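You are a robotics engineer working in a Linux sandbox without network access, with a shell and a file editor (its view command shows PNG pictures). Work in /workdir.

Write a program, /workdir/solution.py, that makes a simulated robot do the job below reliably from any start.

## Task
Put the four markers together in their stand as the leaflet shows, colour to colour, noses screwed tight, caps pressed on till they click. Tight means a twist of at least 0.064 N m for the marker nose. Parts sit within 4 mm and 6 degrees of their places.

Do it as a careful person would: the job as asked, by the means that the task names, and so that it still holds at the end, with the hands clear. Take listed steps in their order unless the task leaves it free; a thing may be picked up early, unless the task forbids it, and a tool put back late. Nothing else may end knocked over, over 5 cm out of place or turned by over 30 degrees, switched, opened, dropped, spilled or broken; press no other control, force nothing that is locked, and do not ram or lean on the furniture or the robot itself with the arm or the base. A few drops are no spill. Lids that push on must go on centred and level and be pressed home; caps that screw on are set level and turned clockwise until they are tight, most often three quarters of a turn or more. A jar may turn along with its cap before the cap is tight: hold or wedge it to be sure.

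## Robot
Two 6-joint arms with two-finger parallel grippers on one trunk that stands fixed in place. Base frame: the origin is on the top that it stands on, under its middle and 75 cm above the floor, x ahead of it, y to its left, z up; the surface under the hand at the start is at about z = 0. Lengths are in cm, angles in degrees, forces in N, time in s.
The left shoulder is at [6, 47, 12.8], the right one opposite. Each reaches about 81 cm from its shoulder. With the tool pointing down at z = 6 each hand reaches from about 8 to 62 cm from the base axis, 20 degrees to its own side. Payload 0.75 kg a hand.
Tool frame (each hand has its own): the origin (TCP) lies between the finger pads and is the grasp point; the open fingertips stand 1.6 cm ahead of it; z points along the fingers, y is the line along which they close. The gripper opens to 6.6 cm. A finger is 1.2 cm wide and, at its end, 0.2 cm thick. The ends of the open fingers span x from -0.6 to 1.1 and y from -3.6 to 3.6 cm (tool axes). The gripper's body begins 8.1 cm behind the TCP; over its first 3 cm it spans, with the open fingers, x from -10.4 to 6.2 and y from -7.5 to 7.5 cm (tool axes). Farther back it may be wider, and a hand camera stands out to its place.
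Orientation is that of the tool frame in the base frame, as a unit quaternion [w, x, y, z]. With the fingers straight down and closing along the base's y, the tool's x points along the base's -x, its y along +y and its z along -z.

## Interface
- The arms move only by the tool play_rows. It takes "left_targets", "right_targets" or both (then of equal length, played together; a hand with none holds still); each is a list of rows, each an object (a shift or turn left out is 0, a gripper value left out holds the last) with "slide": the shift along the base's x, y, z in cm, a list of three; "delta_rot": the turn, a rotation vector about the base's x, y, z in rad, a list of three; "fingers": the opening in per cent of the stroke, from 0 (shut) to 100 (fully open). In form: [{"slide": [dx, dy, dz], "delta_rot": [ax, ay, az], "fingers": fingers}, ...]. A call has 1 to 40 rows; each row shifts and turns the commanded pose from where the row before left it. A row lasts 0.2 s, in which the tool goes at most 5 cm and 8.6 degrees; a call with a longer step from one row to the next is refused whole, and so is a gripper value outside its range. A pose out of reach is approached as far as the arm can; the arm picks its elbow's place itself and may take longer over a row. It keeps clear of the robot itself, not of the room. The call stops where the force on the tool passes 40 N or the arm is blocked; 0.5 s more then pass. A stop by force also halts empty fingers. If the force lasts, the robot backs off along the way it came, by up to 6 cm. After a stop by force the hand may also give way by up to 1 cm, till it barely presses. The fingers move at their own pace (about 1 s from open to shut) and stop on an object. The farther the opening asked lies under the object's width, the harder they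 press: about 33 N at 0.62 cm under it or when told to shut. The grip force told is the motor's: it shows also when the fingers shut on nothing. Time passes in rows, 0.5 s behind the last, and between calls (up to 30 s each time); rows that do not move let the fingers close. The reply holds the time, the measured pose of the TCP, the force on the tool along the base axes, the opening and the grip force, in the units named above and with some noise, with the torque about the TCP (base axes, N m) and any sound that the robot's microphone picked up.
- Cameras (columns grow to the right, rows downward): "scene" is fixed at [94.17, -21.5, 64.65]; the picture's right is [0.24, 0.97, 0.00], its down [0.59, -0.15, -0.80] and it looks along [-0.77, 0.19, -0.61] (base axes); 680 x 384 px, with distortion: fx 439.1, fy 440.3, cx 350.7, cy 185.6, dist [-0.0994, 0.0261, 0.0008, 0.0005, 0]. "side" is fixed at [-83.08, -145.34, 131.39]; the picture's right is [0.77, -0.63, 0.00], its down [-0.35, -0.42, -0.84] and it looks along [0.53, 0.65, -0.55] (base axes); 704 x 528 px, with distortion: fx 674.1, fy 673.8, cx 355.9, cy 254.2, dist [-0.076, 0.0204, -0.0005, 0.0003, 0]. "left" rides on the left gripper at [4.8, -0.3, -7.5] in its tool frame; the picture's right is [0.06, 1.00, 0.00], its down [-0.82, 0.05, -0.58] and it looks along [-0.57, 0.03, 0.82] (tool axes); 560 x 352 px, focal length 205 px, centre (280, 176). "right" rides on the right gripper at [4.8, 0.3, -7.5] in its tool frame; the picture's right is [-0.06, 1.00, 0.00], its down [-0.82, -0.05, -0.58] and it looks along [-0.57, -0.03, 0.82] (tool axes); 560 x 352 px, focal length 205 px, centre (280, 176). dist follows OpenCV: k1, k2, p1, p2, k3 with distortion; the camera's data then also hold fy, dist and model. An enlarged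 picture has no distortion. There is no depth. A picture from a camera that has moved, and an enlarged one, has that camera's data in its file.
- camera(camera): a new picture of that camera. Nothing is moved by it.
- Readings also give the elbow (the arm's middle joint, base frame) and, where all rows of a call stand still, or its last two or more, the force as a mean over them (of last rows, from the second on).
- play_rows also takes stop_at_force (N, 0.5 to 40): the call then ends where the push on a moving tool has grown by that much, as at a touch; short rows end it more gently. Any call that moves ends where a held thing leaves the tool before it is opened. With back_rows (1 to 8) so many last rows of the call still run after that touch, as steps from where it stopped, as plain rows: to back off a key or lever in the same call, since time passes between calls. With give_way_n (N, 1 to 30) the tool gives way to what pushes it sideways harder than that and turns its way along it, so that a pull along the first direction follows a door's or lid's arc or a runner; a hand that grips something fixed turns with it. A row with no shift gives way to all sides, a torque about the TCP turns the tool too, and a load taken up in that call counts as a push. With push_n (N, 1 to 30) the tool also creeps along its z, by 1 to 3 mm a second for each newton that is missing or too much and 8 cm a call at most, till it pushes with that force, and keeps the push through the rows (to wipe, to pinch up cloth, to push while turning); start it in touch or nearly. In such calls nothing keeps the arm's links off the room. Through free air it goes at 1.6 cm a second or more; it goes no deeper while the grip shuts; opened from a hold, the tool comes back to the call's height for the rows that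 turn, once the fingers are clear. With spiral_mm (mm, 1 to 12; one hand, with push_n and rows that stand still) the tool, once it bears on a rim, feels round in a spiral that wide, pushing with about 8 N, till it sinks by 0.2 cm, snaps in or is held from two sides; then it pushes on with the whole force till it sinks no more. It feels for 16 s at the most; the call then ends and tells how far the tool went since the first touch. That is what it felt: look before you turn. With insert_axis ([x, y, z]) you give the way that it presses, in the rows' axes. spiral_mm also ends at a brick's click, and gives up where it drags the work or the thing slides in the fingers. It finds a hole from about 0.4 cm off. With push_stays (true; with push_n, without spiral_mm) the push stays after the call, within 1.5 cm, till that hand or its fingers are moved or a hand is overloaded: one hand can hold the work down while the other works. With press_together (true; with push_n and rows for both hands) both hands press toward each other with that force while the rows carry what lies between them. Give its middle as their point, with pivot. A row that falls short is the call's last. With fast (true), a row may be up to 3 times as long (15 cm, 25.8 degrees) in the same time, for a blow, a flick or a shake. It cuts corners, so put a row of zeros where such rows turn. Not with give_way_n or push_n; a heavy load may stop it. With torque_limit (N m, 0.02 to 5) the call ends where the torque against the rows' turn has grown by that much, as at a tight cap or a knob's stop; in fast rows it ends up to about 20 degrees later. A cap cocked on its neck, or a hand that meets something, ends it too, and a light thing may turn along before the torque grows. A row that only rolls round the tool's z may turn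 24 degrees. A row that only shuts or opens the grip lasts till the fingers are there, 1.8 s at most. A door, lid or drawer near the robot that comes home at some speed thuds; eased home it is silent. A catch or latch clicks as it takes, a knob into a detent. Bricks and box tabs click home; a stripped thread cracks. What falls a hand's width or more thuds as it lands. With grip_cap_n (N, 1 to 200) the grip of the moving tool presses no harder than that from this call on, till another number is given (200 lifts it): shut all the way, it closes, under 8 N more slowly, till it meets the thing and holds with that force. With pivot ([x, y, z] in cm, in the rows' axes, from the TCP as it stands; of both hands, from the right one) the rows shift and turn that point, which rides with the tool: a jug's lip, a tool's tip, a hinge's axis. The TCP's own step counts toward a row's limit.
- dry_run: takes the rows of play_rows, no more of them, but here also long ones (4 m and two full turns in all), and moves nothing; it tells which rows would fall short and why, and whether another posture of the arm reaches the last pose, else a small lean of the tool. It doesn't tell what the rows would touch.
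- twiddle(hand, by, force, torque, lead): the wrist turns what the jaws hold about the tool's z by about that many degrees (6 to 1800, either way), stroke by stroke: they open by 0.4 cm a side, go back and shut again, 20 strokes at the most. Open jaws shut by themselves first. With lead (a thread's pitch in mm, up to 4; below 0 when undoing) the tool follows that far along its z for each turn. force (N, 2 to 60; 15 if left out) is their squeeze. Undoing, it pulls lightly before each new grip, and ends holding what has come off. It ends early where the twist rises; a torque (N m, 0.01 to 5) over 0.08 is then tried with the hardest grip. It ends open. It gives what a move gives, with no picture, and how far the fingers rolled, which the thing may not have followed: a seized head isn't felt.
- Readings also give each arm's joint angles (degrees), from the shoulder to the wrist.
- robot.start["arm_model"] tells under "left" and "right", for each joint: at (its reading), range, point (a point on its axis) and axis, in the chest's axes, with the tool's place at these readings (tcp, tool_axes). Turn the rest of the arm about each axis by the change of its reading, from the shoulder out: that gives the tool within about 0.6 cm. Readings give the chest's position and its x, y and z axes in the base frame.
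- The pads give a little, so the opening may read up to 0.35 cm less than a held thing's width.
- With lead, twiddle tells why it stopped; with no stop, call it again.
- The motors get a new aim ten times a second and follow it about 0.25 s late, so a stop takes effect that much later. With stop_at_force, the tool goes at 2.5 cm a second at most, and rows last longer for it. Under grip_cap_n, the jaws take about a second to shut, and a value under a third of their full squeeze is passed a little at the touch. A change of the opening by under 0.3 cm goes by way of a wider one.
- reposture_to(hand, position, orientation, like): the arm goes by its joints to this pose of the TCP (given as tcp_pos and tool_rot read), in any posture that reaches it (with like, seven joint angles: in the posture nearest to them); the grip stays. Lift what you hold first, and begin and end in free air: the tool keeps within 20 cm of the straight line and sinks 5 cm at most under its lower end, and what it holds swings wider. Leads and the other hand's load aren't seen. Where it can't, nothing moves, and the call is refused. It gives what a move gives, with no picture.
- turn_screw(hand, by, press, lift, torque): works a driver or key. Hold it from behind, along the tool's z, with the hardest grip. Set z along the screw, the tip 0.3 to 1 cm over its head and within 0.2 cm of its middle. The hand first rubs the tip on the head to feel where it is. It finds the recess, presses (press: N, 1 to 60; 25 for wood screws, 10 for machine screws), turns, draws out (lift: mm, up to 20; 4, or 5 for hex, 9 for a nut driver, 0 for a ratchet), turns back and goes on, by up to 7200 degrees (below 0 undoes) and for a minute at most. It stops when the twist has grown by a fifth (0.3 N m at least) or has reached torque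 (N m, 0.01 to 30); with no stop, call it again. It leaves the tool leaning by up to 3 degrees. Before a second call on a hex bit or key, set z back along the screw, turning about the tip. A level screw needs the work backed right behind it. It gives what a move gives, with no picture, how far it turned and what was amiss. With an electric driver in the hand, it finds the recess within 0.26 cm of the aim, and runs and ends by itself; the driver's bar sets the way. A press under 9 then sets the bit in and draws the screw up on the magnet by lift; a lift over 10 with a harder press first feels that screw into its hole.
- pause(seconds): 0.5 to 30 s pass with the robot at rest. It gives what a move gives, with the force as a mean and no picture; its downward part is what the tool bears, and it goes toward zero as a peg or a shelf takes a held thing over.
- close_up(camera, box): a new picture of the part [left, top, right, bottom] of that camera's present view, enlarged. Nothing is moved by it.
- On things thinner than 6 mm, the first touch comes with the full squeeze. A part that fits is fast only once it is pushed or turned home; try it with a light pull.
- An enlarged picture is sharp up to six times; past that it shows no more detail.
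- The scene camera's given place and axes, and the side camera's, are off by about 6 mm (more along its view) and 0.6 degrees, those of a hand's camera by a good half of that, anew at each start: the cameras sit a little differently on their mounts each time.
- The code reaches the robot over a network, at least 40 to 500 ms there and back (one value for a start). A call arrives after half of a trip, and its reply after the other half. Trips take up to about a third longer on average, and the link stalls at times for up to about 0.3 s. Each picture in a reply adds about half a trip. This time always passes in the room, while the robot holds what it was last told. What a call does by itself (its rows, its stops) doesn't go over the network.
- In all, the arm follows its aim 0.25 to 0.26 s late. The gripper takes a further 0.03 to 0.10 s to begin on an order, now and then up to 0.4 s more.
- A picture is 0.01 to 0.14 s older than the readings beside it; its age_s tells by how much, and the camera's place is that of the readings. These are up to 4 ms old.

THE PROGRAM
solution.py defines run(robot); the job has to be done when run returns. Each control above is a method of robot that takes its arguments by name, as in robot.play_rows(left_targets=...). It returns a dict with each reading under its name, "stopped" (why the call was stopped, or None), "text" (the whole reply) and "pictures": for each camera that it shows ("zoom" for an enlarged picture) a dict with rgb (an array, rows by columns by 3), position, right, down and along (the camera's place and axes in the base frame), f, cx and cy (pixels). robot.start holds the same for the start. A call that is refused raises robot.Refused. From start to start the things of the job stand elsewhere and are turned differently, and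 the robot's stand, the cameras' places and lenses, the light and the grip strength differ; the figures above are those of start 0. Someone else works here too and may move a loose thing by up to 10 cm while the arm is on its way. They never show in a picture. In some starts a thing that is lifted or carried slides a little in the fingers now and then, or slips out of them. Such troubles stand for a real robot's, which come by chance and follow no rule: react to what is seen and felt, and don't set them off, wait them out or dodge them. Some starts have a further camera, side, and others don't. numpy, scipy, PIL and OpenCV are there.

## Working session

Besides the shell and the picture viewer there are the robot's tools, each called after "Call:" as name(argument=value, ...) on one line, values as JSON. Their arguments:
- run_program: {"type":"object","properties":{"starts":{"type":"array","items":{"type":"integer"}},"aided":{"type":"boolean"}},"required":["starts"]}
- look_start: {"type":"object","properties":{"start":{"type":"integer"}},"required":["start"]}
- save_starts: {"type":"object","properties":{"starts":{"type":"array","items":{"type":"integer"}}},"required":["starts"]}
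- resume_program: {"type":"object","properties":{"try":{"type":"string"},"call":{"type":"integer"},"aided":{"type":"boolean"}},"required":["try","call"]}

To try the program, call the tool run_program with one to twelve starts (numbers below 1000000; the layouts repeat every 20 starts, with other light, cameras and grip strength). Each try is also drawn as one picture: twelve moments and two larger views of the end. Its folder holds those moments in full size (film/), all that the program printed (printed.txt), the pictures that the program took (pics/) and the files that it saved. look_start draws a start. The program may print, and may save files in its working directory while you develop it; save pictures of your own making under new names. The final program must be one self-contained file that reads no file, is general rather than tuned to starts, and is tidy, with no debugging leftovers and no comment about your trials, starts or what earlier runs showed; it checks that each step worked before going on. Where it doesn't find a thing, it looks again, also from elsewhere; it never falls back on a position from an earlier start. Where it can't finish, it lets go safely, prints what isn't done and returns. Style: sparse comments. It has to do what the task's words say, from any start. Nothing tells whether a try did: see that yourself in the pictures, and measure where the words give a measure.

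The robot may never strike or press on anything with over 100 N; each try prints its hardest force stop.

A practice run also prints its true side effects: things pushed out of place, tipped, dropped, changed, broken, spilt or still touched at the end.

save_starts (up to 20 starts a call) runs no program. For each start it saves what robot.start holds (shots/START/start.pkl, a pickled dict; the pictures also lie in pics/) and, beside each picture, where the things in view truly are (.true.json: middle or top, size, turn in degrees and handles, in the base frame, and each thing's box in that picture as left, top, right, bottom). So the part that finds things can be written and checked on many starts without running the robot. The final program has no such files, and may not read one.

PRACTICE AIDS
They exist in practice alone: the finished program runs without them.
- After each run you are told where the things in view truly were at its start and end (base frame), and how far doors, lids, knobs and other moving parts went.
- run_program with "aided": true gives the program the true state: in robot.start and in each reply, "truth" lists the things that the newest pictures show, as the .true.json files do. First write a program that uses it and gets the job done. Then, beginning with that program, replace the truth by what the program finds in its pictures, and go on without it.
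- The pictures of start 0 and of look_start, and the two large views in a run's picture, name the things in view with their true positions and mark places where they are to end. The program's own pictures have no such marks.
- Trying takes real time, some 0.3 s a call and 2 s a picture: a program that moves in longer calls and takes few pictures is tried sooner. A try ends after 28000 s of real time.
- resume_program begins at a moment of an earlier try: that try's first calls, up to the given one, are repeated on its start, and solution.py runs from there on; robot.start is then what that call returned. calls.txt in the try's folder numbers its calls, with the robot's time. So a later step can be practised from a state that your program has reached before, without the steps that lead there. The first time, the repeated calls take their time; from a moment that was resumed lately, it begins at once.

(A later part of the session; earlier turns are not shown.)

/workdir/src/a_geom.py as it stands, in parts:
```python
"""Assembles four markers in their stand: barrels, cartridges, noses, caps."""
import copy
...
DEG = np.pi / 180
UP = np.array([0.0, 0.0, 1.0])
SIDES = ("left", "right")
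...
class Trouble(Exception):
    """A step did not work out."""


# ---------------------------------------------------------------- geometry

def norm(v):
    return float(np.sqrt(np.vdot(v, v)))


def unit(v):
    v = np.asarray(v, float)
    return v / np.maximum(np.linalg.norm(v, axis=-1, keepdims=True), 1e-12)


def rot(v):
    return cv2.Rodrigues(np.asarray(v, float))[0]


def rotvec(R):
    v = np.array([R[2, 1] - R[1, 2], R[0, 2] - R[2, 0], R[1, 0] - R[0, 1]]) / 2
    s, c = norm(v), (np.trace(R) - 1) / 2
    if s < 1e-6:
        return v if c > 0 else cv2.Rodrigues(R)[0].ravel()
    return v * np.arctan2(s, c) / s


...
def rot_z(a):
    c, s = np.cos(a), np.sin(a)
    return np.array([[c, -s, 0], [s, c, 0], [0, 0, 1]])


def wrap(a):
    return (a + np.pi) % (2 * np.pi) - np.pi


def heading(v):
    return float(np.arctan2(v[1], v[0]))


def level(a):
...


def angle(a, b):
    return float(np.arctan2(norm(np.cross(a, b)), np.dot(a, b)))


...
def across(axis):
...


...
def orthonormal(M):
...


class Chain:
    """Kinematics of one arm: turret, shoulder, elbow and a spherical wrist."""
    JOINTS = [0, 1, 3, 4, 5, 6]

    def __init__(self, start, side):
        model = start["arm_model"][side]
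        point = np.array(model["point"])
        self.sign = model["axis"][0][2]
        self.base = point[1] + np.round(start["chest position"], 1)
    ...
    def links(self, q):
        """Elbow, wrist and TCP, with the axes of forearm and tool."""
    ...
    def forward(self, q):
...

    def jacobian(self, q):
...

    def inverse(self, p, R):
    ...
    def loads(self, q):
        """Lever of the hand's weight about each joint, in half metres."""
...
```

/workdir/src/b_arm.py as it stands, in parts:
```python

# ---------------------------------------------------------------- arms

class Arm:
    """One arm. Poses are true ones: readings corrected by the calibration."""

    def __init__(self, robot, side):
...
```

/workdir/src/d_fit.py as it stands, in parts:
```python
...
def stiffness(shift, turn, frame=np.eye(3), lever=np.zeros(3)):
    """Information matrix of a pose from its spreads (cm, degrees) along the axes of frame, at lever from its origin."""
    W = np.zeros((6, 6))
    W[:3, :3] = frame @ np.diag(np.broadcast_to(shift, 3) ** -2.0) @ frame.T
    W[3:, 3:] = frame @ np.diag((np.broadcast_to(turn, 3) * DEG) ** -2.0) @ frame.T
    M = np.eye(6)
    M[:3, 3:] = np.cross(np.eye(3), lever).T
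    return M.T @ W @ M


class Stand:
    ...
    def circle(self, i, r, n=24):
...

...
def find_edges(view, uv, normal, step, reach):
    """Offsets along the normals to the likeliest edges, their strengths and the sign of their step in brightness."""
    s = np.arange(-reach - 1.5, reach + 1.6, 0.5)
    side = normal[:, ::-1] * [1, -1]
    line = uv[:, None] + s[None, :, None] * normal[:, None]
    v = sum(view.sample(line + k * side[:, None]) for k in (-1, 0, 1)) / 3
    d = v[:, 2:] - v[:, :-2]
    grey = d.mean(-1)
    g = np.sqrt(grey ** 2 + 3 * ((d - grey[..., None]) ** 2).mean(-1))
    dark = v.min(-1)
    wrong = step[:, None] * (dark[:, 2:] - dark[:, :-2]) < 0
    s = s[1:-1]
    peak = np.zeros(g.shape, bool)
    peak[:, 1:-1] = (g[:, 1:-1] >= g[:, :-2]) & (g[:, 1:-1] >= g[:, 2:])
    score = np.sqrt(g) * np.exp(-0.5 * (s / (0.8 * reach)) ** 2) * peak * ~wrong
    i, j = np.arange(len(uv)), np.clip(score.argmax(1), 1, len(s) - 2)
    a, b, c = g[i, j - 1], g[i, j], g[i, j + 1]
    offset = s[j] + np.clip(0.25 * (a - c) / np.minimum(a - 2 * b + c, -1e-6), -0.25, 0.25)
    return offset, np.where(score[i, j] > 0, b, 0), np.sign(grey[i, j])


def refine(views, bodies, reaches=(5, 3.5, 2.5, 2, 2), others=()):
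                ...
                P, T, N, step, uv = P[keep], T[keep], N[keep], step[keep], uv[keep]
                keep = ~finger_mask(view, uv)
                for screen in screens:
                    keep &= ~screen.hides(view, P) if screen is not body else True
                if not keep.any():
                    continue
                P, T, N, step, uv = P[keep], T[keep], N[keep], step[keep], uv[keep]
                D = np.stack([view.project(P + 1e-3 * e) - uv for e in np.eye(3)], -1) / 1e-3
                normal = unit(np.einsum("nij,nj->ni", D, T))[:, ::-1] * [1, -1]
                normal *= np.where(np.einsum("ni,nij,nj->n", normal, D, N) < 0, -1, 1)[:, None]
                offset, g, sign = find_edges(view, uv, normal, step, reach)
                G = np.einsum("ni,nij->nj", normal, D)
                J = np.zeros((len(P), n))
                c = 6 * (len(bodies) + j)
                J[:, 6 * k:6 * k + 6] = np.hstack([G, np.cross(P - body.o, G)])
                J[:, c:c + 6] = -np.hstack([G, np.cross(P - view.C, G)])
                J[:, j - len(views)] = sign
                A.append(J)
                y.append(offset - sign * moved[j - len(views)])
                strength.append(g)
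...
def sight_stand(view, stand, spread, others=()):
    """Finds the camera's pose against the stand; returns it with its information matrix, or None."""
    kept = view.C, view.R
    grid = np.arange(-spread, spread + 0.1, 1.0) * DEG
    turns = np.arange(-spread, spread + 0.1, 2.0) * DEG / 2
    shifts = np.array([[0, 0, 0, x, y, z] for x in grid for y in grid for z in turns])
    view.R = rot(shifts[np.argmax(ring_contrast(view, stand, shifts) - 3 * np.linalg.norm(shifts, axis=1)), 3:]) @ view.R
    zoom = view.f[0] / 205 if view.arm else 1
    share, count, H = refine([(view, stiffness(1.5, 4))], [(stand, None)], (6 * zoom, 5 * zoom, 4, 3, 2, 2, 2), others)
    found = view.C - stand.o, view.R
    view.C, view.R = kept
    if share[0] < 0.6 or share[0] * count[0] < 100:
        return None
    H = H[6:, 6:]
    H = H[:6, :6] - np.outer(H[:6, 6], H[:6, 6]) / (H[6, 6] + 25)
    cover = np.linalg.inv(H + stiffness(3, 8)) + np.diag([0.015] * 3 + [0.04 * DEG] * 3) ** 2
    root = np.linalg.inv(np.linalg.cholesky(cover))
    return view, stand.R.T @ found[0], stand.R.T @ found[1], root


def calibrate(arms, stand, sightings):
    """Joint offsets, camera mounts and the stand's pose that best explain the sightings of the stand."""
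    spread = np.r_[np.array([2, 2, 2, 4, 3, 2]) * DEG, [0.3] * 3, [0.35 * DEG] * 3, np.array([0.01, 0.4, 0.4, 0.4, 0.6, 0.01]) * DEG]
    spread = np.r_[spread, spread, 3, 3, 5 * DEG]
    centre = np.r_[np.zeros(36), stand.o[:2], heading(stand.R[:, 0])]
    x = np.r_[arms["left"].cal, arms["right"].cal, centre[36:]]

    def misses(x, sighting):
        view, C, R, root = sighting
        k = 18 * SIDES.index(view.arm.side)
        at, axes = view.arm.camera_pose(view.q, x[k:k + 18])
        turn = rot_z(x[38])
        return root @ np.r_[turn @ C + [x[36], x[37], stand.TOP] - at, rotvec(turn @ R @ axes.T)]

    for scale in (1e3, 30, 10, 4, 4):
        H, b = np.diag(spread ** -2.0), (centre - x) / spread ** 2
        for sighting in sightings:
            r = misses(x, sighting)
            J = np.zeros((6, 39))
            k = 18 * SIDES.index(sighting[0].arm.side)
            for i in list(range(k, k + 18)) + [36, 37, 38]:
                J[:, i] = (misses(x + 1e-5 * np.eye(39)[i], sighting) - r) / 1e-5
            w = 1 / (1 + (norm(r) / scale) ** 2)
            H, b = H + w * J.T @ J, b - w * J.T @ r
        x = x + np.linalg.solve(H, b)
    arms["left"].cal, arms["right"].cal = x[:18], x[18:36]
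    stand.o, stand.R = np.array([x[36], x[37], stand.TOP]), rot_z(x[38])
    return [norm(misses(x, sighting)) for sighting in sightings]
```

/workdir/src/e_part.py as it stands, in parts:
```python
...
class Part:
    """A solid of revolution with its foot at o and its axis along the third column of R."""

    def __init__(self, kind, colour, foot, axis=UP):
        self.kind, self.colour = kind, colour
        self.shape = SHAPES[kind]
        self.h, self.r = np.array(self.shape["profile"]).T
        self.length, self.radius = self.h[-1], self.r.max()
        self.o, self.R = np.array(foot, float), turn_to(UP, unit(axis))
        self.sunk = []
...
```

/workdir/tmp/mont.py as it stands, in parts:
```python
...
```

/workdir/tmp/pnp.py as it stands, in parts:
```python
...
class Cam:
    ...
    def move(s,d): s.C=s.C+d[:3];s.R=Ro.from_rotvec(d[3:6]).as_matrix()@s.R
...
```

View /workdir/tmp/m1.png

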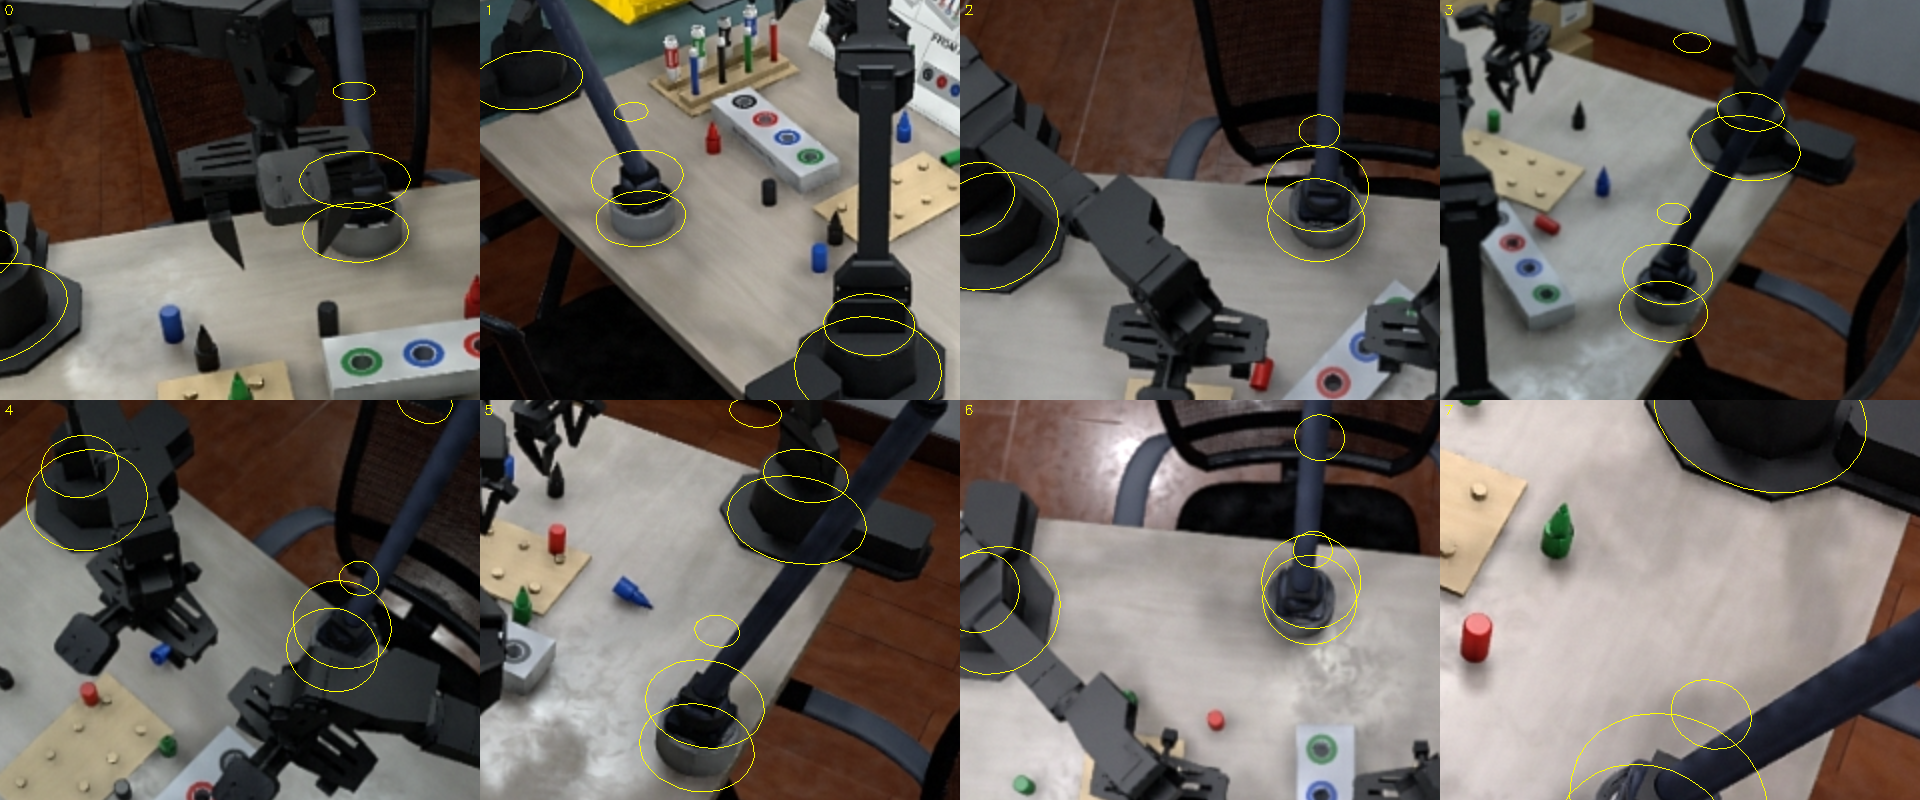

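```bash
cd /workdir; rm src/b_arm.py src/c_view.py src/d_fit.py src/e_part.py
cat > src/b_things.py <<'E'


# ---------------------------------------------------------------- things

class Box:
    def __init__(self, middle, R, half):
        self.middle, self.R, self.half = np.array(middle, float), R, np.array(half, float)

    def distance(self, P):
        d = np.abs((P - self.middle) @ self.R) - self.half
        return np.linalg.norm(np.maximum(d, 0), axis=-1) + np.minimum(d.max(-1), 0)

    def blocks(self, eye, P, grow=-0.05):
        """Whether the thing, grown by grow, lies between the eye and each point."""
        a, d = (P - self.middle) @ self.R, (eye - P) @ self.R + 1e-9
        t0, t1 = (-self.half - grow - a) / d, (self.half + grow - a) / d
        return np.maximum(np.minimum(t0, t1).max(1), 0) < np.minimum(np.maximum(t0, t1).min(1), 1)


class Balls:
    def __init__(self, balls):
        self.at, self.r = balls[:, :3], balls[:, 3]

    def distance(self, P):
        square = (P * P).sum(-1)[..., None] - 2 * P @ self.at.T + (self.at ** 2).sum(1)
        return (np.sqrt(np.maximum(square, 0)) - self.r).min(-1)

    def blocks(self, eye, P, grow=0.15):
        to = self.at - eye
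        along = unit(P - eye) @ to.T
        near = (to * to).sum(1) - along ** 2 < (self.r + grow) ** 2
        return (near & (along > 0) & (along < np.linalg.norm(P - eye, axis=1)[:, None] + 0.5 * self.r)).any(1)


class Solid:
    """A solid of revolution with its foot at o and its axis along the third column of R."""

    def __init__(self, profile, foot, axis=UP):
        self.h, self.r = np.array(profile, float).T
        self.length, self.radius = self.h[-1], self.r.max()
        self.put(foot, axis)

    def put(self, foot, axis=UP):
        u, v = across(unit(axis))
        self.o, self.R = np.array(foot, float), np.c_[u, v, unit(axis)]
        return self

    def moved(self, foot, axis=UP):
        return copy.copy(self).put(foot, axis)

    @property
    def axis(self):
        return self.R[:, 2]

    @property
    def middle(self):
        return self.at(self.length / 2)

    def at(self, h):
        return self.o + np.multiply.outer(h, self.axis)

    def distance(self, P):
        a = (P - self.o) @ self.R
        out = np.hypot(a[..., 0], a[..., 1]) - np.interp(a[..., 2], self.h, self.r)
        past = np.abs(a[..., 2] - self.length / 2) - self.length / 2
        return np.hypot(np.maximum(out, 0), np.maximum(past, 0)) + np.minimum(np.maximum(out, past), 0)

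    def blocks(self, eye, P, grow=0.06):
        a, d = (P - self.o) @ self.R, unit(eye - P) @ self.R
        flat = np.maximum((d[:, :2] ** 2).sum(1), 1e-6)
        nearest = -(a[:, :2] * d[:, :2]).sum(1) / flat
        half = np.sqrt(np.maximum((self.radius + grow) ** 2 - ((a[:, :2] + nearest[:, None] * d[:, :2]) ** 2).sum(1), 0) / flat)
        rate = np.where(np.abs(d[:, 2]) < 1e-4, 1e-4, d[:, 2])
        ends = np.sort([(-grow - a[:, 2]) / rate, (self.length + grow - a[:, 2]) / rate], 0)
        t0 = np.maximum(np.maximum(nearest - half, ends[0]), 0)
        t1 = np.minimum(np.minimum(nearest + half, ends[1]), np.linalg.norm(eye - P, axis=1))
        hit = t1 > t0
        t = t0[hit, None] + (t1 - t0)[hit, None] * np.linspace(0.03, 0.97, 9)
        X = a[hit, None] + t[..., None] * d[hit, None]
        hit[hit] = (np.hypot(X[..., 0], X[..., 1]) < np.interp(X[..., 2], self.h, self.r) + grow).any(1)
        return hit


# For each kind: the profile as (height, radius) from the foot up, the circles that show as edges, the white stretches,
# the height of its foot over the stand's top when fitted, the heights to grip it at, and its tilt and
# the height of its foot's middle when it lies.
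SHAPES = {
    "barrel": dict(profile=[(0, 1.06), (0.08, 1.135), (8.48, 1.135), (8.5, 0.98), (9.5, 0.98)],
                   circles=[(0.04, 1.1), (1.1, 1.135), (3.87, 1.135), (7.85, 1.135), (9.5, 0.96), (9.5, 0.79)],
                   white=[(1.1, 3.87), (7.85, 9.5)], seat=-2.95, grips=(6.3, 7.8), lying=(90, 1.135)),
    "cartridge": dict(profile=[(0, 0.61), (0.04, 0.65), (10.3, 0.65), (10.6, 0.42)],
                      circles=[(0.02, 0.64), (9.38, 0.65), (10.6, 0.42)],
                      white=[(9.38, 10.6)], seat=-2.6, grips=(9.1, 8.2), lying=(90, 0.65)),
    "nose": dict(profile=[(0, 1.28), (2.45, 1.28), (2.65, 1.1), (2.66, 0.85), (3.7, 0.85), (5.1, 0.45), (5.12, 0.3),
                          (5.5, 0.28), (6.0, 0.12)],
                 circles=[(0, 1.28), (2.5, 1.25)], white=[], seat=5.7, grips=(1.7,), lying=(108, 2.0)),
    "cap": dict(profile=[(0, 1.18), (3.85, 1.18), (4.0, 1.03)],
                circles=[(0, 1.18), (3.92, 1.12)], white=[], seat=8.45, grips=(2.4,), lying=(90, 1.18)),
}


class Part(Solid):
    def __init__(self, kind, colour, foot=(0, 0, 0), axis=UP):
        self.kind, self.colour, self.shape = kind, colour, SHAPES[kind]
        super().__init__(self.shape["profile"], foot, axis)

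    def __str__(self):
        return "%s %s" % (self.colour, self.kind)

    @property
    def upright(self):
        return self.axis[2] > 0.9

    def standing(self, xy, floor=0.0):
        return self.moved([xy[0], xy[1], floor])

    def lying(self, xy, yaw, floor=0.0):
        """The part on its side, with its middle over xy and its top toward yaw."""
        tilt, height = self.shape["lying"]
        axis = level(yaw) * np.sin(tilt * DEG) + UP * np.cos(tilt * DEG)
        return self.moved([*(xy[:2] - axis[:2] * self.length / 2), floor + height], axis)

    def outline(self, eye, gap=0.16):
        """Edge points seen from the eye, their tangents, outward directions and the expected step in brightness outward."""
        seen = (eye - self.o) @ self.R
        far, toward = norm(seen[:2]), heading(seen)
        P, T, N = [], [], []
        for h0, r0, h1, r1 in zip(self.h, self.r, self.h[1:], self.r[1:]):
            slope = (r1 - r0) / (h1 - h0)
            c = (r0 + slope * (seen[2] - h0)) / max(far, 1e-6)
            if h1 - h0 < 0.25 or abs(c) >= 0.98:
                continue
            t = np.linspace(0, 1, int((h1 - h0) / gap) + 3)[1:-1, None]
            for a in toward + np.arccos(c) * np.array([-1, 1]):
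                P.append((r0 + t * (r1 - r0)) * level(a) + (h0 + t * (h1 - h0)) * UP)
                T.append(np.tile(unit(slope * level(a) + UP), (len(t), 1)))
                N.append(np.tile(level(a), (len(t), 1)))
        for h, r in self.shape["circles"]:
            out = circle(int(2 * np.pi * r / gap))
            P.append(r * out + h * UP)
            T.append(np.cross(UP, out))
            N.append(out)
        P, T, N = self.o + np.vstack(P) @ self.R.T, np.vstack(T) @ self.R.T, np.vstack(N) @ self.R.T
        keep = ~self.blocks(eye, P, -0.03)
        return P[keep], T[keep], N[keep], np.zeros(keep.sum())


class Stand(Box):
    TOP, PITCH, ASIDE, RING = 3.7, 6.6, 0.6, 2.17

    def __init__(self, xy, yaw):
        self.o, self.R = np.array([xy[0], xy[1], self.TOP]), rot_z(yaw)
        self.half = np.array([13.5, 4.0, self.TOP / 2])

    @property
    def middle(self):
        return self.o - UP * self.TOP / 2

    def socket(self, i):
        return self.o + self.R @ [(i - 1.5) * self.PITCH, self.ASIDE, 0]

    def rings(self, r, n):
        return np.array([self.socket(i) + r * circle(n) for i in range(4)])

    def outline(self, eye):
        P, N, step = list(self.rings(self.RING, 40)), [circle(40)] * 4, [np.ones(160)]
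        for k, n in ((0, 16), (1, 50)):
            for s in (-1, 1):
                along = np.linspace(-0.95, 0.95, n)[:, None] * self.half[1 - k] * self.R[:, 1 - k]
                P.append(self.o + s * self.half[k] * self.R[:, k] + along)
                N.append(np.tile(s * self.R[:, k], (n, 1)))
                step.append(np.zeros(n))
        P, N = np.vstack(P), np.vstack(N)
        return P, np.cross(UP, N), N, np.concatenate(step)


# The lamp post and the arms' feet.
FIXTURES = [Solid([(0, 6), (5, 6), (11, 4)], (0, 0, 0)), Solid([(0, 2.6), (80, 2.6)], (0, 0, 7), (-0.45, 0, 1))]
FIXTURES += [Solid([(0, 11.5), (2, 11.5), (2.1, 7.5), (14, 7.5)], (6, y, 0)) for y in (-47, 47)]
E
python3 - <<'E'
s=open('/workdir/src/a_geom.py').read()
s=s.replace('''def angle(a, b):''','''def circle(n):
    a = np.arange(n) * 2 * np.pi / n
    return np.c_[np.cos(a), np.sin(a), 0 * a]


def angle(a, b):''')
i=s.index('class Chain:')
chain=s[i:];s=s[:i].rstrip()+'\n'
open('/workdir/src/a_geom.py','w').write(s)
open('/workdir/src/c_arm.py','w').write('\n\n# ---------------------------------------------------------------- arms\n\n'+chain)
E
cat >> src/c_arm.py <<'E'


# The hand as balls (x, y, z, radius) in the tool frame; a finger's y counts from its pad.
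FINGER = np.array([(0.2, 0.15, 1.4, 0.3), (0.7, 0.15, 1.4, 0.3), (-0.05, 0.4, 0.6, 0.45), (0.7, 0.4, 0.6, 0.45),
                   (-0.3, 0.7, -0.5, 0.65), (0.7, 0.7, -0.5, 0.65), (-0.75, 1.2, -1.9, 0.9), (0.75, 1.2, -1.9, 0.9),
                   (-1.3, 1.6, -3.5, 1.15), (0.85, 1.6, -3.5, 1.15), (-1.9, 1.7, -5, 1.25), (1.5, 1.7, -5, 1.25),
                   (-1.2, 1.7, -6.7, 1.4), (0.6, 1.7, -6.7, 1.4)])
HAND = np.array([(x, y, -9, 2.1) for x in (-1.5, 0.5) for y in np.linspace(-6, 6, 6)]
                + [(3.3, 0, -8.6, 1), (5, 0, -8.4, 1.4), (-9.4, -1, -11.7, 3), (-9.4, 1, -11.7, 3), (-6, 0, -12.3, 1.8),
                   (-0.8, 0, -12, 3.6), (-0.8, 0, -16, 4.3), (0, 0, -20, 5)])
PINCH = np.array([0.3, 0.0, 1.1])


class Arm:
    """One arm. Poses are true ones: readings corrected by the calibration."""

    def __init__(self, robot, side):
        self.robot, self.side = robot, side
        self.chain = Chain(robot.start, side)
        self.cal = np.zeros(18)                 # joint offsets, camera mount, sag
        self.read(robot.start)
        self.cmd = self.q.copy()                # joint command, as far as it is known
        self.way = np.zeros(6)                  # the side on which each joint's friction was last taken up
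        self.stopped = None
        self.load = None                        # the held part, in the tool frame
        picture = robot.start["pictures"][side]
        R = orthonormal(np.array(robot.start["arm_model"][side]["tool_axes"]).T)
        self.eye, self.eye_axes = np.array([4.8, 0.29 * self.chain.sign, -7.48]), R.T @ camera_axes(picture)
        self.eye_shift = np.array(picture["position"]) - robot.start[side + "_tcp_pos"] - R @ self.eye

    def read(self, reply):
        self.reply = reply
        q = np.array(reply[self.side + "_joint angles"])[Chain.JOINTS] * DEG
        J = self.chain.jacobian(q)[:3]
        miss = np.array(reply[self.side + "_tcp_pos"]) - self.chain.forward(q)[0]
        self.q = q + J.T @ np.linalg.solve(J @ J.T + 400 * np.eye(3), miss)
        self.width = reply[self.side + "_width"]

    def error(self, q, cal=None):
        cal = self.cal if cal is None else cal
        return cal[:6] + cal[12:] * self.chain.loads(q)

    def pose(self, q=None, cal=None):
        q = self.q if q is None else q
        return self.chain.forward(q + self.error(q, cal))

    def camera_pose(self, q, cal=None):
        cal = self.cal if cal is None else cal
        p, R = self.pose(q, cal)
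        return p + R @ (self.eye + cal[6:9]), R @ rot(cal[9:12]) @ self.eye_axes

    def held(self):
        p, R = self.pose()
        return self.load.moved(p + R @ self.load.o, R @ self.load.axis)

    def hold(self, part, pose=None):
        p, R = pose or self.pose()
        self.load = part.moved((part.o - p) @ R, part.axis @ R)

    def balls(self, q, opening, load=None):
        elbow, wrist, p, _, R = self.chain.links(q + self.error(q))
        finger = FINGER + [0, opening / 2, 0, 0]
        balls = [finger, finger * [1, -1, 1, 1], HAND]
        if load is not None:
            balls.append(np.c_[load.at(np.linspace(0.8, load.length - 0.8, 6)), np.full(6, load.radius)])
        balls = np.vstack(balls)
        balls[:, :3] = p + balls[:, :3] @ R.T
        t = np.linspace(0.15, 1, 7)[:, None]
        limbs = np.vstack([wrist + t * (elbow - wrist), elbow + 0.6 * t * (self.chain.base - elbow)])
        return np.vstack([balls, np.c_[limbs, np.full(14, 4.5)]])

    def body(self, q=None):
        return Balls(self.balls(self.q if q is None else q, self.width))

    def solve(self, p, R, margin=3.0):
        """Joint readings at which the tool truly has this pose, clear of limits and singularities, or None."""
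        q = self.chain.inverse(np.asarray(p, float), R)
        if q is None:
            return None
        q = q - self.error(q)
        low, high = self.chain.limits.T + np.array([[1], [-1]]) * margin * DEG
        if np.any(q < low) or np.any(q > high) or q[2] < self.chain.crank + 4 * margin * DEG or q[4] < 5 * margin * DEG:
            return None
        return q

    def radial(self, p):
        return heading(np.asarray(p)[:2] - self.chain.base[:2])

    def reach(self, p):
        return norm(np.asarray(p)[:2] - self.chain.base[:2])

    def band(self, q):
        """Half the width of each joint's dead band."""
        return np.array([0.14, 0.25 + 0.6 * abs(self.chain.loads(q)[1]), 0.5, 0.15, 0.2, 0.1]) * DEG

    def lead(self, q, way):
        """How far the command has to stand ahead of the joints."""
        return way * self.band(q) - np.array([0, 0.6 * self.chain.loads(q)[1], 0, 0, 0, 0]) * DEG

    def rows(self, path, pace):
        """Rows through the joint readings in path; also the command and friction state they leave."""
        rows, cmd, way, last = [], self.cmd, self.way, self.q
        for q in path:
            way = np.where(np.abs(q - last) > 0.01 * DEG, np.sign(q - last), way)
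            goal = q + self.lead(q, way)
            a, b = self.chain.forward(last), self.chain.forward(q)
            n = int(max(norm(b[0] - a[0]) / pace, np.abs(q - last).max() / (11 * DEG)) + 0.999) or 1
            while True:
                aims = [cmd] + [goal + (last - q) * (1 - k / n) for k in range(1, n + 1)]
                poses = [self.chain.forward(c) for c in aims]
                steps = [(b[0] - a[0], rotvec(b[1] @ a[1].T)) for a, b in zip(poses, poses[1:])]
                if all(norm(s) < 4.9 and norm(w) < 8.4 * DEG for s, w in steps[1:]):
                    break
                n += 1
            for s, w in steps:
                m = int(max(norm(s) / 4.9, norm(w) / (8.4 * DEG))) + 1
                rows += [{"slide": (s / m).tolist(), "delta_rot": (w / m).tolist()} for _ in range(m)]
            cmd, last = goal, q
        return rows, cmd, way

    def play(self, rows, **options):
        """Plays rows; False if they were cut short."""
        for i in range(0, len(rows), 40):
            reply = self.robot.play_rows(**{self.side + "_targets": rows[i:i + 40]}, **options)
            self.read(reply)
            self.stopped = reply["stopped"] or ("out of reach" if "out of reach" in reply["text"] else None)
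            if self.load is not None and self.width < self.load.radius:
                self.resync()
                raise Slipped(self)
            if self.stopped:
                self.resync()
                return False
        return True

    def resync(self):
        self.way = np.zeros(6)
        self.cmd = self.q + self.lead(self.q, self.way)

    def follow(self, path, pace=4.0, free=True, rest=0, fingers=None, **options):
        """Moves through joint readings. In free air the miss at the end corrects the command's estimate."""
        before = self.q
        rows, cmd, way = self.rows(path, pace)
        if fingers is not None:
            rows[0]["fingers"] = 100 * fingers / 6.6
        if not self.play(rows + [{} for _ in range(rest)], **options):
            return False
        self.cmd, self.way = cmd, way
        if free:
            swept = np.abs(np.diff([before] + list(path), axis=0)).sum(0) > 0.5 * DEG
            slack = self.cmd - self.q - self.lead(self.q, 0)
            band = self.band(self.q)
            self.cmd = self.q + self.lead(self.q, 0) + np.where(swept, way * band, np.clip(slack, -band, band))
        return True

    def line(self, p, R=None, start=None, step=2.0):
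        """Joint readings along a straight line to the pose, or None."""
        q = self.q if start is None else start
        p0, R0 = self.pose(q)
        w = np.zeros(3) if R is None else rotvec(R @ R0.T)
        n = int(max(norm(p - p0) / step, norm(w) / (7 * DEG))) + 1
        path = []
        for k in range(1, n + 1):
            nxt = self.solve(p0 + (p - p0) * k / n, rot(w * k / n) @ R0, margin=1.0)
            if nxt is None or np.abs(nxt - q).max() > 40 * DEG:
                return None
            q = nxt
            path.append(q)
        return path

    def slide(self, p, R=None, pace=2.0, **options):
        path = self.line(np.asarray(p, float), R, step=pace)
        if path is None:
            raise Trouble("the %s arm cannot reach that pose" % self.side)
        return self.follow(path, pace, **options)

    def settle(self, p, R, tolerance, tip=PINCH, onward=-UP, tries=3):
        """Comes to the pose with the friction taken up for a stroke along onward."""
        goal = self.solve(p, R, margin=1.0)
        if goal is None or np.abs(goal - self.q).max() > 90 * DEG:
            raise Trouble("the %s arm cannot reach that pose" % self.side)
        rate = np.linalg.lstsq(self.chain.jacobian(goal + self.error(goal)), np.r_[onward, 0, 0, 0], rcond=1e-3)[0]
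        rate = np.clip(rate, -3 * DEG, 3 * DEG)
        run_up = np.where(rate < -0.02 * DEG, -1, 1) * np.maximum(0.8 * np.abs(rate), 0.6 * DEG)
        for _ in range(tries):
            if not self.follow([goal - run_up, goal - run_up, goal - 0.4 * run_up, goal], pace=2.0, rest=1):
                raise Trouble("the %s arm was stopped: %s" % (self.side, self.stopped))
            at, axes = self.pose()
            miss = at + axes @ tip - p - R @ tip
            if norm(np.cross(miss, onward)) < tolerance and abs(miss @ onward) < 3 * tolerance:
                break

    def nudge(self, miss, drops, **options):
        """Fine move without turning: one row for each drop, and sideways by miss.

        The turret is left in the middle of its dead band unless it has to move."""
        before = self.q
        true = before + self.error(before)
        wrist = self.chain.links(true)[1]
        out = level(self.radial(wrist))
        side = np.cross(UP, out) * self.chain.sign
        aside = miss @ side if abs(miss @ side) > 0.035 else 0.0
        way = np.sign(aside)
        slack = self.band(before)[0] * self.reach(wrist)
        shifts = np.outer(drops, -UP)
        shifts[0] += (aside + (0.8 * way - self.way[0]) * slack) * side + (miss @ out) * out
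        as_read = self.chain.jacobian(before)[:3] @ np.linalg.pinv(self.chain.jacobian(true))[:, :3]
        shifts = np.diff(np.round(np.cumsum(shifts @ as_read.T, 0), 2), axis=0, prepend=0)
        if not self.play([{"slide": s.tolist()} for s in shifts], **options):
            return False
        moved = self.q - before
        p, R = self.chain.forward(self.cmd)
        cmd = self.chain.inverse(p + shifts.sum(0), R)
        self.cmd = self.cmd + moved if cmd is None else cmd
        way = 0.8 * way + (aside - moved[0] * self.reach(wrist)) / slack
        self.way = np.where(np.abs(moved) > 0.15 * DEG, np.sign(moved), self.way)
        self.way[0] = np.sign(moved[0]) if abs(moved[0]) > 0.04 * DEG else np.clip(way, -1, 1)
        return True

    def roll(self, by, step, **options):
        """Turns the last joint alone, by step degrees a row."""
        n = int(abs(by) / (step * DEG)) + 1
        axis = self.chain.forward(self.cmd)[1][:, 2]
        done = self.play([{"delta_rot": (axis * by / n).tolist()} for _ in range(n)], **options)
        if done:
            self.cmd[5] += by * self.chain.sign
        return done

    def grip(self, opening):
        self.play([{"fingers": float(np.clip(100 * opening / 6.6, 0, 100))}])
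        return self.width
E
python3 - <<'E'
s=open('/workdir/src/a_geom.py').read()
s=s.replace('''    """A step did not work out."""
''','''    """A step did not work out."""


class Slipped(Trouble):
    def __init__(self, arm):
        super().__init__("the %s slipped out of the fingers" % arm.load)
        self.part, arm.load = arm.held(), None
''')
s+='''

def camera_axes(picture):
    return orthonormal(np.array([picture["right"], picture["down"], picture["along"]], float).T)
'''
open('/workdir/src/a_geom.py','w').write(s)
E
cat > src/d_view.py <<'E'


# ---------------------------------------------------------------- pictures

class View:
    """A picture with its camera's pose and lens, and the robot's bodies as they stood in it."""

    def __init__(self, picture, arms, camera):
        self.camera, self.arm = camera, arms.get(camera)
        self.img = cv2.GaussianBlur(picture["rgb"].astype(np.float32), (0, 0), 0.6)
        self.size = np.array(self.img.shape[1::-1])
        self.f = np.array([picture["f"], picture.get("fy", picture["f"])], float)
        self.centre = np.array([picture["cx"], picture["cy"]]) - 0.5
        self.dist = np.array(picture["dist"], float) if picture.get("dist") is not None else None
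        self.C, self.R = np.array(picture["position"], float), camera_axes(picture)
        self.others = [(arm, arm.q, arm.width) for arm in arms.values() if arm is not self.arm]
        arm = self.arm
        if arm:
            self.q, self.width = arm.q.copy(), arm.width
            R, weight = self.R @ arm.eye_axes.T, np.array([1, 1, 1, 60, 60, 60.0])
            for _ in range(2):
                p0, R0 = arm.chain.forward(self.q)
                J = arm.chain.jacobian(self.q) * weight[:, None]
                miss = np.r_[self.C - arm.eye_shift - R @ arm.eye - p0, rotvec(R @ R0.T)] * weight
                self.q += np.linalg.solve(J.T @ J + np.eye(6), J.T @ miss)
        self.update()

    def update(self):
        self.screens = [Balls(arm.balls(q, width)) for arm, q, width in self.others]
        if self.arm:
            self.C, self.R = self.arm.camera_pose(self.q)
            p, R = self.arm.pose(self.q)
            self.grasp = (p - self.C) @ self.R, self.R.T @ R

    @property
    def tool(self):
        return self.C + self.R @ self.grasp[0], self.R @ self.grasp[1]

    def project(self, X):
        Y = (np.asarray(X) - self.C) @ self.R
        u = Y[..., :2] / np.maximum(Y[..., 2:], 1e-3)
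        if self.dist is not None:
            k1, k2, p1, p2, k3 = self.dist
            x, y = u[..., 0], u[..., 1]
            r = np.minimum(x * x + y * y, 1.5)
            g = 1 + r * (k1 + r * (k2 + r * k3))
            u = np.stack([x * g + 2 * p1 * x * y + p2 * (r + 2 * x * x), y * g + p1 * (r + 2 * y * y) + 2 * p2 * x * y], -1)
        return u * self.f + self.centre

    def rays(self, uv):
        u = (np.asarray(uv, float) - self.centre) / self.f
        if self.dist is not None:
            u = cv2.undistortPoints(u.reshape(-1, 1, 2), np.eye(3), self.dist).reshape(u.shape)
        return unit(np.concatenate([u, np.ones_like(u[..., :1])], -1) @ self.R.T)

    def inside(self, uv, margin=2):
        return np.all((uv >= margin) & (uv <= self.size - 1 - margin), -1)

    def sample(self, uv, img=None):
        img = self.img if img is None else img
        flat = np.asarray(uv, np.float32).reshape(-1, 2)
        pad = np.zeros((-len(flat) % 1024 + 1024, 2), np.float32)
        out = cv2.remap(img, np.vstack([flat, pad]).reshape(-1, 1024, 2), None, cv2.INTER_LINEAR, borderMode=cv2.BORDER_REPLICATE)
        return out.reshape((-1,) + img.shape[2:])[:len(flat)].reshape(uv.shape[:-1] + img.shape[2:])

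    def behind_fingers(self, P):
        p, R = self.tool
        eye, d = (self.C - p) @ R, unit(P - self.C) @ R
        hit = np.zeros(len(P), bool)
        for x in (-2.5, -1.5, -0.6, 0.0, 0.5, 1.0, 1.5, 2.1, 2.8):
            t = (x - eye[0]) / np.minimum(d[:, 0], -1e-3)
            inner, back = np.abs(eye[1] + t * d[:, 1]) - self.width / 2, 1.8 - eye[2] - t * d[:, 2]
            hit |= ((back > 0) & (x > -0.1 - 0.48 * back) & (x < 1.05 + 0.3 * back)
                    & (inner > -0.15) & (inner < 0.5 + 0.6 * back))
        return hit

    def sees(self, P, things=()):
        """Which points lie in the picture and behind neither the robot nor the things."""
        seen = self.inside(self.project(P), 3)
        if self.arm:
            seen[seen] = ~self.behind_fingers(P[seen])
        for thing in self.screens + list(things):
            seen[seen] = ~thing.blocks(self.C, P[seen])
        return seen
E
cat > src/e_fit.py <<'E'


# ---------------------------------------------------------------- fitting outlines to pictures

def stiffness(shift, turn, frame=np.eye(3), lever=np.zeros(3)):
    """Information matrix of a pose from its spreads (cm, degrees) along the axes of frame, at lever from its origin."""
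    W = np.zeros((6, 6))
    W[:3, :3] = frame @ np.diag(np.broadcast_to(shift, 3) ** -2.0) @ frame.T
    W[3:, 3:] = frame @ np.diag((np.broadcast_to(turn, 3) * DEG) ** -2.0) @ frame.T
    M = np.eye(6)
    M[:3, 3:] = np.cross(np.eye(3), lever).T
    return M.T @ W @ M


def find_edges(view, uv, normal, step, reach):
    """Offsets along the normals to the likeliest edges, their strengths and the sign of their step in brightness."""
    s = np.arange(-reach - 1.5, reach + 1.6, 0.5)
    side = normal[:, ::-1] * [1, -1]
    line = uv[:, None] + s[None, :, None] * normal[:, None]
    v = sum(view.sample(line + k * side[:, None]) for k in (-1, 0, 1)) / 3
    d = v[:, 2:] - v[:, :-2]
    grey = d.mean(-1)
    g = np.sqrt(grey ** 2 + 3 * ((d - grey[..., None]) ** 2).mean(-1))
    dark = v.min(-1)
    wrong = step[:, None] * (dark[:, 2:] - dark[:, :-2]) < 0
    s = s[1:-1]
    peak = np.zeros(g.shape, bool)
    peak[:, 1:-1] = (g[:, 1:-1] >= g[:, :-2]) & (g[:, 1:-1] >= g[:, 2:])
    score = np.sqrt(g) * np.exp(-0.5 * (s / (0.8 * reach)) ** 2) * peak * ~wrong
    i, j = np.arange(len(uv)), np.clip(score.argmax(1), 1, len(s) - 2)
    a, b, c = g[i, j - 1], g[i, j], g[i, j + 1]
    offset = s[j] + np.clip(0.25 * (a - c) / np.minimum(a - 2 * b + c, -1e-6), -0.25, 0.25)
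    return offset, np.where(score[i, j] > 0, b, 0), np.sign(grey[i, j])


def refine(views, bodies, reaches, others=()):
    """Fits cameras and bodies, each given as (thing, stiffness or None to hold it), to the edges in the views.

    Returns the share of each body's outline that was matched, its count of points and the information matrix."""
    things = [(b, W, "o") for b, W in bodies] + [(v, W, "C") for v, W in views]
    n = 6 * len(things) + len(views)
    prior = np.eye(n) * 1e12
    for k, (_, W, _) in enumerate(things):
        if W is not None:
            prior[6 * k:6 * k + 6, 6 * k:6 * k + 6] = W
    prior[-len(views):, -len(views):] = np.eye(len(views)) / 0.2 ** 2
    moved = np.zeros(n)
    screens = [b for b, _ in bodies] + list(others)
    for reach in reaches:
        A, y, strength, owner = [np.zeros((0, n))], [np.zeros(0)], [np.zeros(0)], [np.zeros(0, int)]
        for j, (view, _) in enumerate(views):
            for k, (body, _) in enumerate(bodies):
                outline = body.outline(view.C)
                keep = view.sees(outline[0], [s for s in screens if s is not body])
                if not keep.any():
                    continue
                P, T, N, step = (a[keep] for a in outline)
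                uv = view.project(P)
                D = np.stack([view.project(P + 1e-3 * e) - uv for e in np.eye(3)], -1) / 1e-3
                normal = unit(np.einsum("nij,nj->ni", D, T))[:, ::-1] * [1, -1]
                normal *= np.where(np.einsum("ni,nij,nj->n", normal, D, N) < 0, -1, 1)[:, None]
                offset, g, sign = find_edges(view, uv, normal, step, reach)
                G = np.einsum("ni,nij->nj", normal, D)
                J = np.zeros((len(P), n))
                c = 6 * (len(bodies) + j)
                J[:, 6 * k:6 * k + 6] = np.hstack([G, np.cross(P - body.o, G)])
                J[:, c:c + 6] = -np.hstack([G, np.cross(P - view.C, G)])
                J[:, j - len(views)] = sign
                A.append(J)
                y.append(offset - sign * moved[j - len(views)])
                strength.append(g)
                owner.append(np.full(len(P), k))
        A, y, strength, owner = np.vstack(A), np.concatenate(y), np.concatenate(strength), np.concatenate(owner)
        trust = np.clip(strength / 6 - 0.2, 0, 1) / (0.25 * reach) ** 2
        x = np.zeros(n)
        for scale in (0.6, 0.4, 0.25, 0.2, 0.2):
            w = trust / (1 + ((y - A @ x) / (scale * reach)) ** 2) ** 2
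            H = A.T @ (A * w[:, None])
            x = np.linalg.solve(H + prior, A.T @ (w * y) - prior @ moved)
        moved += x
        for k, (thing, W, name) in enumerate(things):
            if W is not None:
                setattr(thing, name, getattr(thing, name) + x[6 * k:6 * k + 3])
                thing.R = rot(x[6 * k + 3:6 * k + 6]) @ thing.R
    good = (np.abs(y - A @ x) < 0.4 * reaches[-1]) & (strength > 2.5)
    counts = [int((owner == k).sum()) for k in range(len(bodies))]
    return [float(good[owner == k].sum() / max(c, 1)) for k, c in enumerate(counts)], counts, H


def table_grid(step, z=0.0, low=(0, -54), high=(72, 50)):
    x, y = np.meshgrid(np.arange(low[0], high[0], step), np.arange(low[1], high[1], step))
    return np.stack([x, y, np.full(x.shape, z)], -1)


def shifted(image, by):
    return cv2.warpAffine(image, np.float32([[1, 0, -by[0]], [0, 1, -by[1]]]), image.shape[::-1])


def find_stand(view, things=()):
    """The stand by its row of four rings, or None."""
    step = 0.25
    grid = table_grid(step, Stand.TOP, high=(62, 40))
    seen = view.sees(grid.reshape(-1, 3), things).reshape(grid.shape[:2]).astype(np.float32)
    light = np.log(view.sample(view.project(grid), view.img.min(-1)) + 10)
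    ring = np.zeros_like(light)
    for d in circle(16) / step:
        rise = np.clip(shifted(light, 2.65 * d) - shifted(light, 1.8 * d), -0.25, 0.25) / 0.25
        ring += rise * shifted(seen, 2.65 * d) * shifted(seen, 1.8 * d) / 16
    ring = np.maximum(ring, 0) ** 2
    best = 0.3, None, None
    for yaw in np.arange(0, np.pi, 1.5 * DEG):
        row = sum(shifted(ring, (i - 1.5) * Stand.PITCH * level(yaw) / step) for i in range(4)) / 4
        if row.max() > best[0]:
            best = row.max(), grid.reshape(-1, 3)[row.argmax()], yaw
    if best[1] is None:
        return None
    stands = [Stand(best[1] - Stand.ASIDE * level(yaw + np.pi / 2), yaw) for yaw in (best[2], best[2] + np.pi)]
    scale = view.f[0] / norm(view.C - best[1])
    shares = [refine([(view, None)], [(s, stiffness([0.15, 0.15, 1e-3], [1e-3, 1e-3, 1]))],
                     [max(2, 0.3 * scale)] * 3, things)[0][0] for s in stands]
    return stands[int(np.argmax(shares))]


def sight_stand(view, stand, spread, things=()):
    """Finds the camera's pose against the stand; returns it with its information matrix, or None."""
    view = copy.copy(view)
    grid = np.arange(-spread, spread + 0.1, 1.0)
    turns = np.array(list(itertools.product(grid, grid, grid[::2] / 2))) * DEG
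    P = np.array([stand.rings(1.8, 16), stand.rings(2.65, 16)]).reshape(2, -1, 3) - view.C
    uv = view.project(view.C + np.array([P @ rot(turn) for turn in turns]))
    ring, top = np.swapaxes(view.sample(uv, view.img.min(-1)), 0, 1)
    seen = view.inside(uv).all(1) & ((ring > 0.3 * np.percentile(ring, 75)) | (ring < top))
    contrast = (np.clip((top - ring) / (ring + top + 20), -0.2, 0.2) * seen).sum(1)
    view.R = rot(turns[np.argmax(contrast - 3 * np.linalg.norm(turns, axis=1))]) @ view.R
    share, count, H = refine([(view, stiffness(1.5, 4))], [(stand, None)], (6, 5, 4, 3, 2, 2, 2), things)
    if share[0] < 0.6 or share[0] * count[0] < 100:
        return None
    H = H[6:, 6:]
    H = H[:6, :6] - np.outer(H[:6, 6], H[:6, 6]) / (H[6, 6] + 25)
    cover = np.linalg.inv(H + stiffness(3, 8)) + np.diag([0.015] * 3 + [0.04 * DEG] * 3) ** 2
    return view, (view.C - stand.o) @ stand.R, stand.R.T @ view.R, np.linalg.inv(np.linalg.cholesky(cover))


def calibrate(arms, stand, sightings):
    """Joint offsets, camera mounts and the stand's pose that best explain the sightings of the stand."""
    spread = np.r_[np.array([2, 2, 2, 4, 3, 2]) * DEG, [0.3] * 3, [0.35 * DEG] * 3, np.array([0.01, 0.4, 0.4, 0.4, 0.6, 0.01]) * DEG]
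    spread = np.r_[spread, spread, 3, 3, 5 * DEG]
    centre = np.r_[np.zeros(36), stand.o[:2], heading(stand.R[:, 0])]
    x = np.r_[arms["left"].cal, arms["right"].cal, centre[36:]]

    def misses(x, sighting):
        view, C, R, root = sighting
        k = 18 * SIDES.index(view.camera)
        at, axes = view.arm.camera_pose(view.q, x[k:k + 18])
        turn = rot_z(x[38])
        return root @ np.r_[turn @ C + [x[36], x[37], stand.TOP] - at, rotvec(turn @ R @ axes.T)]

    for scale in (1e3, 30, 10, 4, 4):
        H, b = np.diag(spread ** -2.0), (centre - x) / spread ** 2
        for sighting in sightings:
            r = misses(x, sighting)
            J = np.zeros((6, 39))
            k = 18 * SIDES.index(sighting[0].camera)
            for i in list(range(k, k + 18)) + [36, 37, 38]:
                J[:, i] = (misses(x + 1e-5 * np.eye(39)[i], sighting) - r) / 1e-5
            w = 1 / (1 + (norm(r) / scale) ** 2)
            H, b = H + w * J.T @ J, b - w * J.T @ r
        x = x + np.linalg.solve(H, b)
    arms["left"].cal, arms["right"].cal = x[:18], x[18:36]
    stand.o, stand.R = np.array([x[36], x[37], stand.TOP]), rot_z(x[38])
    return [norm(misses(x, sighting)) for sighting in sightings]
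E
cat > tmp/dev.py <<'E'
import pickle,types,glob,sys,time,json,os
sys.path.insert(0,'/workdir/tmp')
from mont import mont
for f in sorted(glob.glob('/workdir/src/[a-y]_*.py')): exec(compile(open(f).read(),f,'exec'))
np.set_printoptions(precision=2,suppress=True,linewidth=190)
def draw(view,bodies,scale=1,col=(0,255,255),gain=1.0,things=()):
    im=cv2.resize(np.clip(view.img[...,::-1]*gain,0,255).astype(np.uint8),None,fx=scale,fy=scale,interpolation=cv2.INTER_CUBIC)
    for b in bodies:
        P=b.outline(view.C)[0];uv=view.project(P);ok=view.inside(uv);P,uv=P[ok],uv[ok]
        if not len(P): continue
        fm=~view.sees(P,[o for o in list(bodies)+list(things) if o is not b])
        for u,m in zip(uv,fm):
            u=tuple(int(x) for x in ((u+.5)*scale-.5).round())
            if scale>1.5: cv2.circle(im,u,1,(255,0,255) if m else col,-1)
            else: im[u[1],u[0]]=(255,0,255) if m else col
    return im
def truths(s):
    seen={}
    for f in glob.glob(f'/workdir/shots/{s%20}/pics/*.true.json'):
        for t in json.load(open(f))['things']: seen[(t['name'],tuple(t['centre']))]=t
    return list(seen.values())
E
cat > tmp/t13.py <<'E'
from dev import *
for s in list(range(20))+[20,40,60]:
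    d=pickle.load(open(f'/workdir/shots/{s}/start.pkl','rb'));rb=types.SimpleNamespace(start=d);A={k:Arm(rb,k) for k in SIDES}
    t=[t for t in truths(s) if 'stand' in t['name']][0];o=''
    for cam in ('scene','side','left','right'):
        v=View(d['pictures'][cam],A,cam);t0=time.time();st=find_stand(v,FIXTURES)
        o+=' | %s %s'%(cam,'-' if st is None else '%s %.0f'%(st.o[:2]-t['centre'][:2],wrap(heading(st.R[:,0])-t['yaw']*DEG)/DEG))
    print(s,o,'%.2f'%(time.time()-t0))
E
cd tmp; python3 t13.py
```

```text
0  | scene [0.72 0.83] 2 | side [-0.29 -0.76] 0 | left [ 0.03 -0.48] -2 | right [0.69 0.12] -1 0.95
1  | scene [ 0.64 -1.29] 1 | side [-0.74  0.41] 0 | left [ 6.18 -2.88] -1 | right [ 7.06 -4.43] 2 1.34
2  | scene [ 1.18 -0.22] -0 | side [0.03 0.32] -0 | left [ 0.36 -1.  ] -175 | right - 0.91
3  | scene [ 5.23 -2.92] 0 | side [ 0.67 -1.55] 0 | left [11.92 -8.49] 1 | right [11.21 -9.04] 4 1.31
4  | scene [-1.06  0.63] -1 | side [-3.06 32.16] -179 | left [-0.41 -0.95] -4 | right [-0.08  0.43] 0 1.04
5  | scene [ 0.12 -0.72] 0 | side [29.22  1.6 ] 92 | left [ 6.4  -2.28] 0 | right [6.92 1.26] 2 0.76
6  | scene [-1.83  0.67] -1 | side [-0.33  0.37] -0 | left - | right [31.03 -7.85] -1 1.02
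7  | scene [ 0.54 -0.47] -0 | side [-0.58 -0.24] -0 | left [2.06 0.62] 1 | right [ -0.3  -10.79] 35 1.05
8  | scene [-0.24  0.98] 1 | side [-0.07  0.25] 0 | left [17.    9.06] 154 | right [11.18  8.84] 3 0.95
9  | scene [ 1.07 -1.56] 0 | side [-6.63 -0.53] 0 | left [0.28 0.95] -3 | right [ 1.16 -3.69] -177 0.86
10  | scene [-7.5  -1.24] -0 | side [-0.47  0.46] 0 | left - | right [-0.6   0.53] -0 0.70
11  | scene [0.12 0.15] -0 | side [-0.35 -0.39] -0 | left [ 6.46 -1.5 ] 1 | right [-4.79 -4.32] 94 0.68
12  | scene [ 0.11 -0.81] 1 | side [ 0.69 -0.97] 1 | left [-0.47 -1.47] 0 | right [-0.18  1.35] 0 0.72
13  | scene [-0.2  -0.34] 0 | side [-1.16 -0.35] 0 | left - | right [12.38 -6.61] 91 0.70
14  | scene [0.21 0.06] 1 | side [ 0.16 -0.4 ] 1 | left - | right [ 8.12 -0.49] 179 0.61
15  | scene [1.02 0.41] 0 | side [ 0.74 -0.42] 0 | left [14.35  4.93] 2 | right [0.33 1.41] 1 1.19
16  | scene [ 0.5  -0.46] -0 | side [-0.43  0.57] 0 | left [17.71  2.72] 152 | right [13.59 -5.46] 106 0.99
17  | scene [-0.31  0.75] -1 | side [0.79 2.79] -1 | left [ 5.17 -3.42] 3 | right [ 5.2  -1.62] -4 1.03
18  | scene [ 0.68 -0.64] -0 | side [7.09 0.15] 0 | left [9.32 9.39] 76 | right [ 0.05 -2.25] -177 0.72
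19  | scene [-0.43 -0.21] -1 | side [-0.22  0.31] -0 | left - | right - 0.81
20  | scene [0.82 0.22] 0 | side [ 0.43 -0.37] 1 | left [-0.38 -0.65] -2 | right - 1.15
40  | scene [-1.01 -0.53] 0 | side [0.26 0.37] -0 | left [-0.17 -0.4 ] -2 | right [ 0.69 -0.46] -1 1.41
60  | scene [-0.31  0.47] 0 | side [ 0.2  -0.35] 0 | left [-0.09 -0.8 ] -2 | right [ 1.27 -0.89] -1 1.03
```

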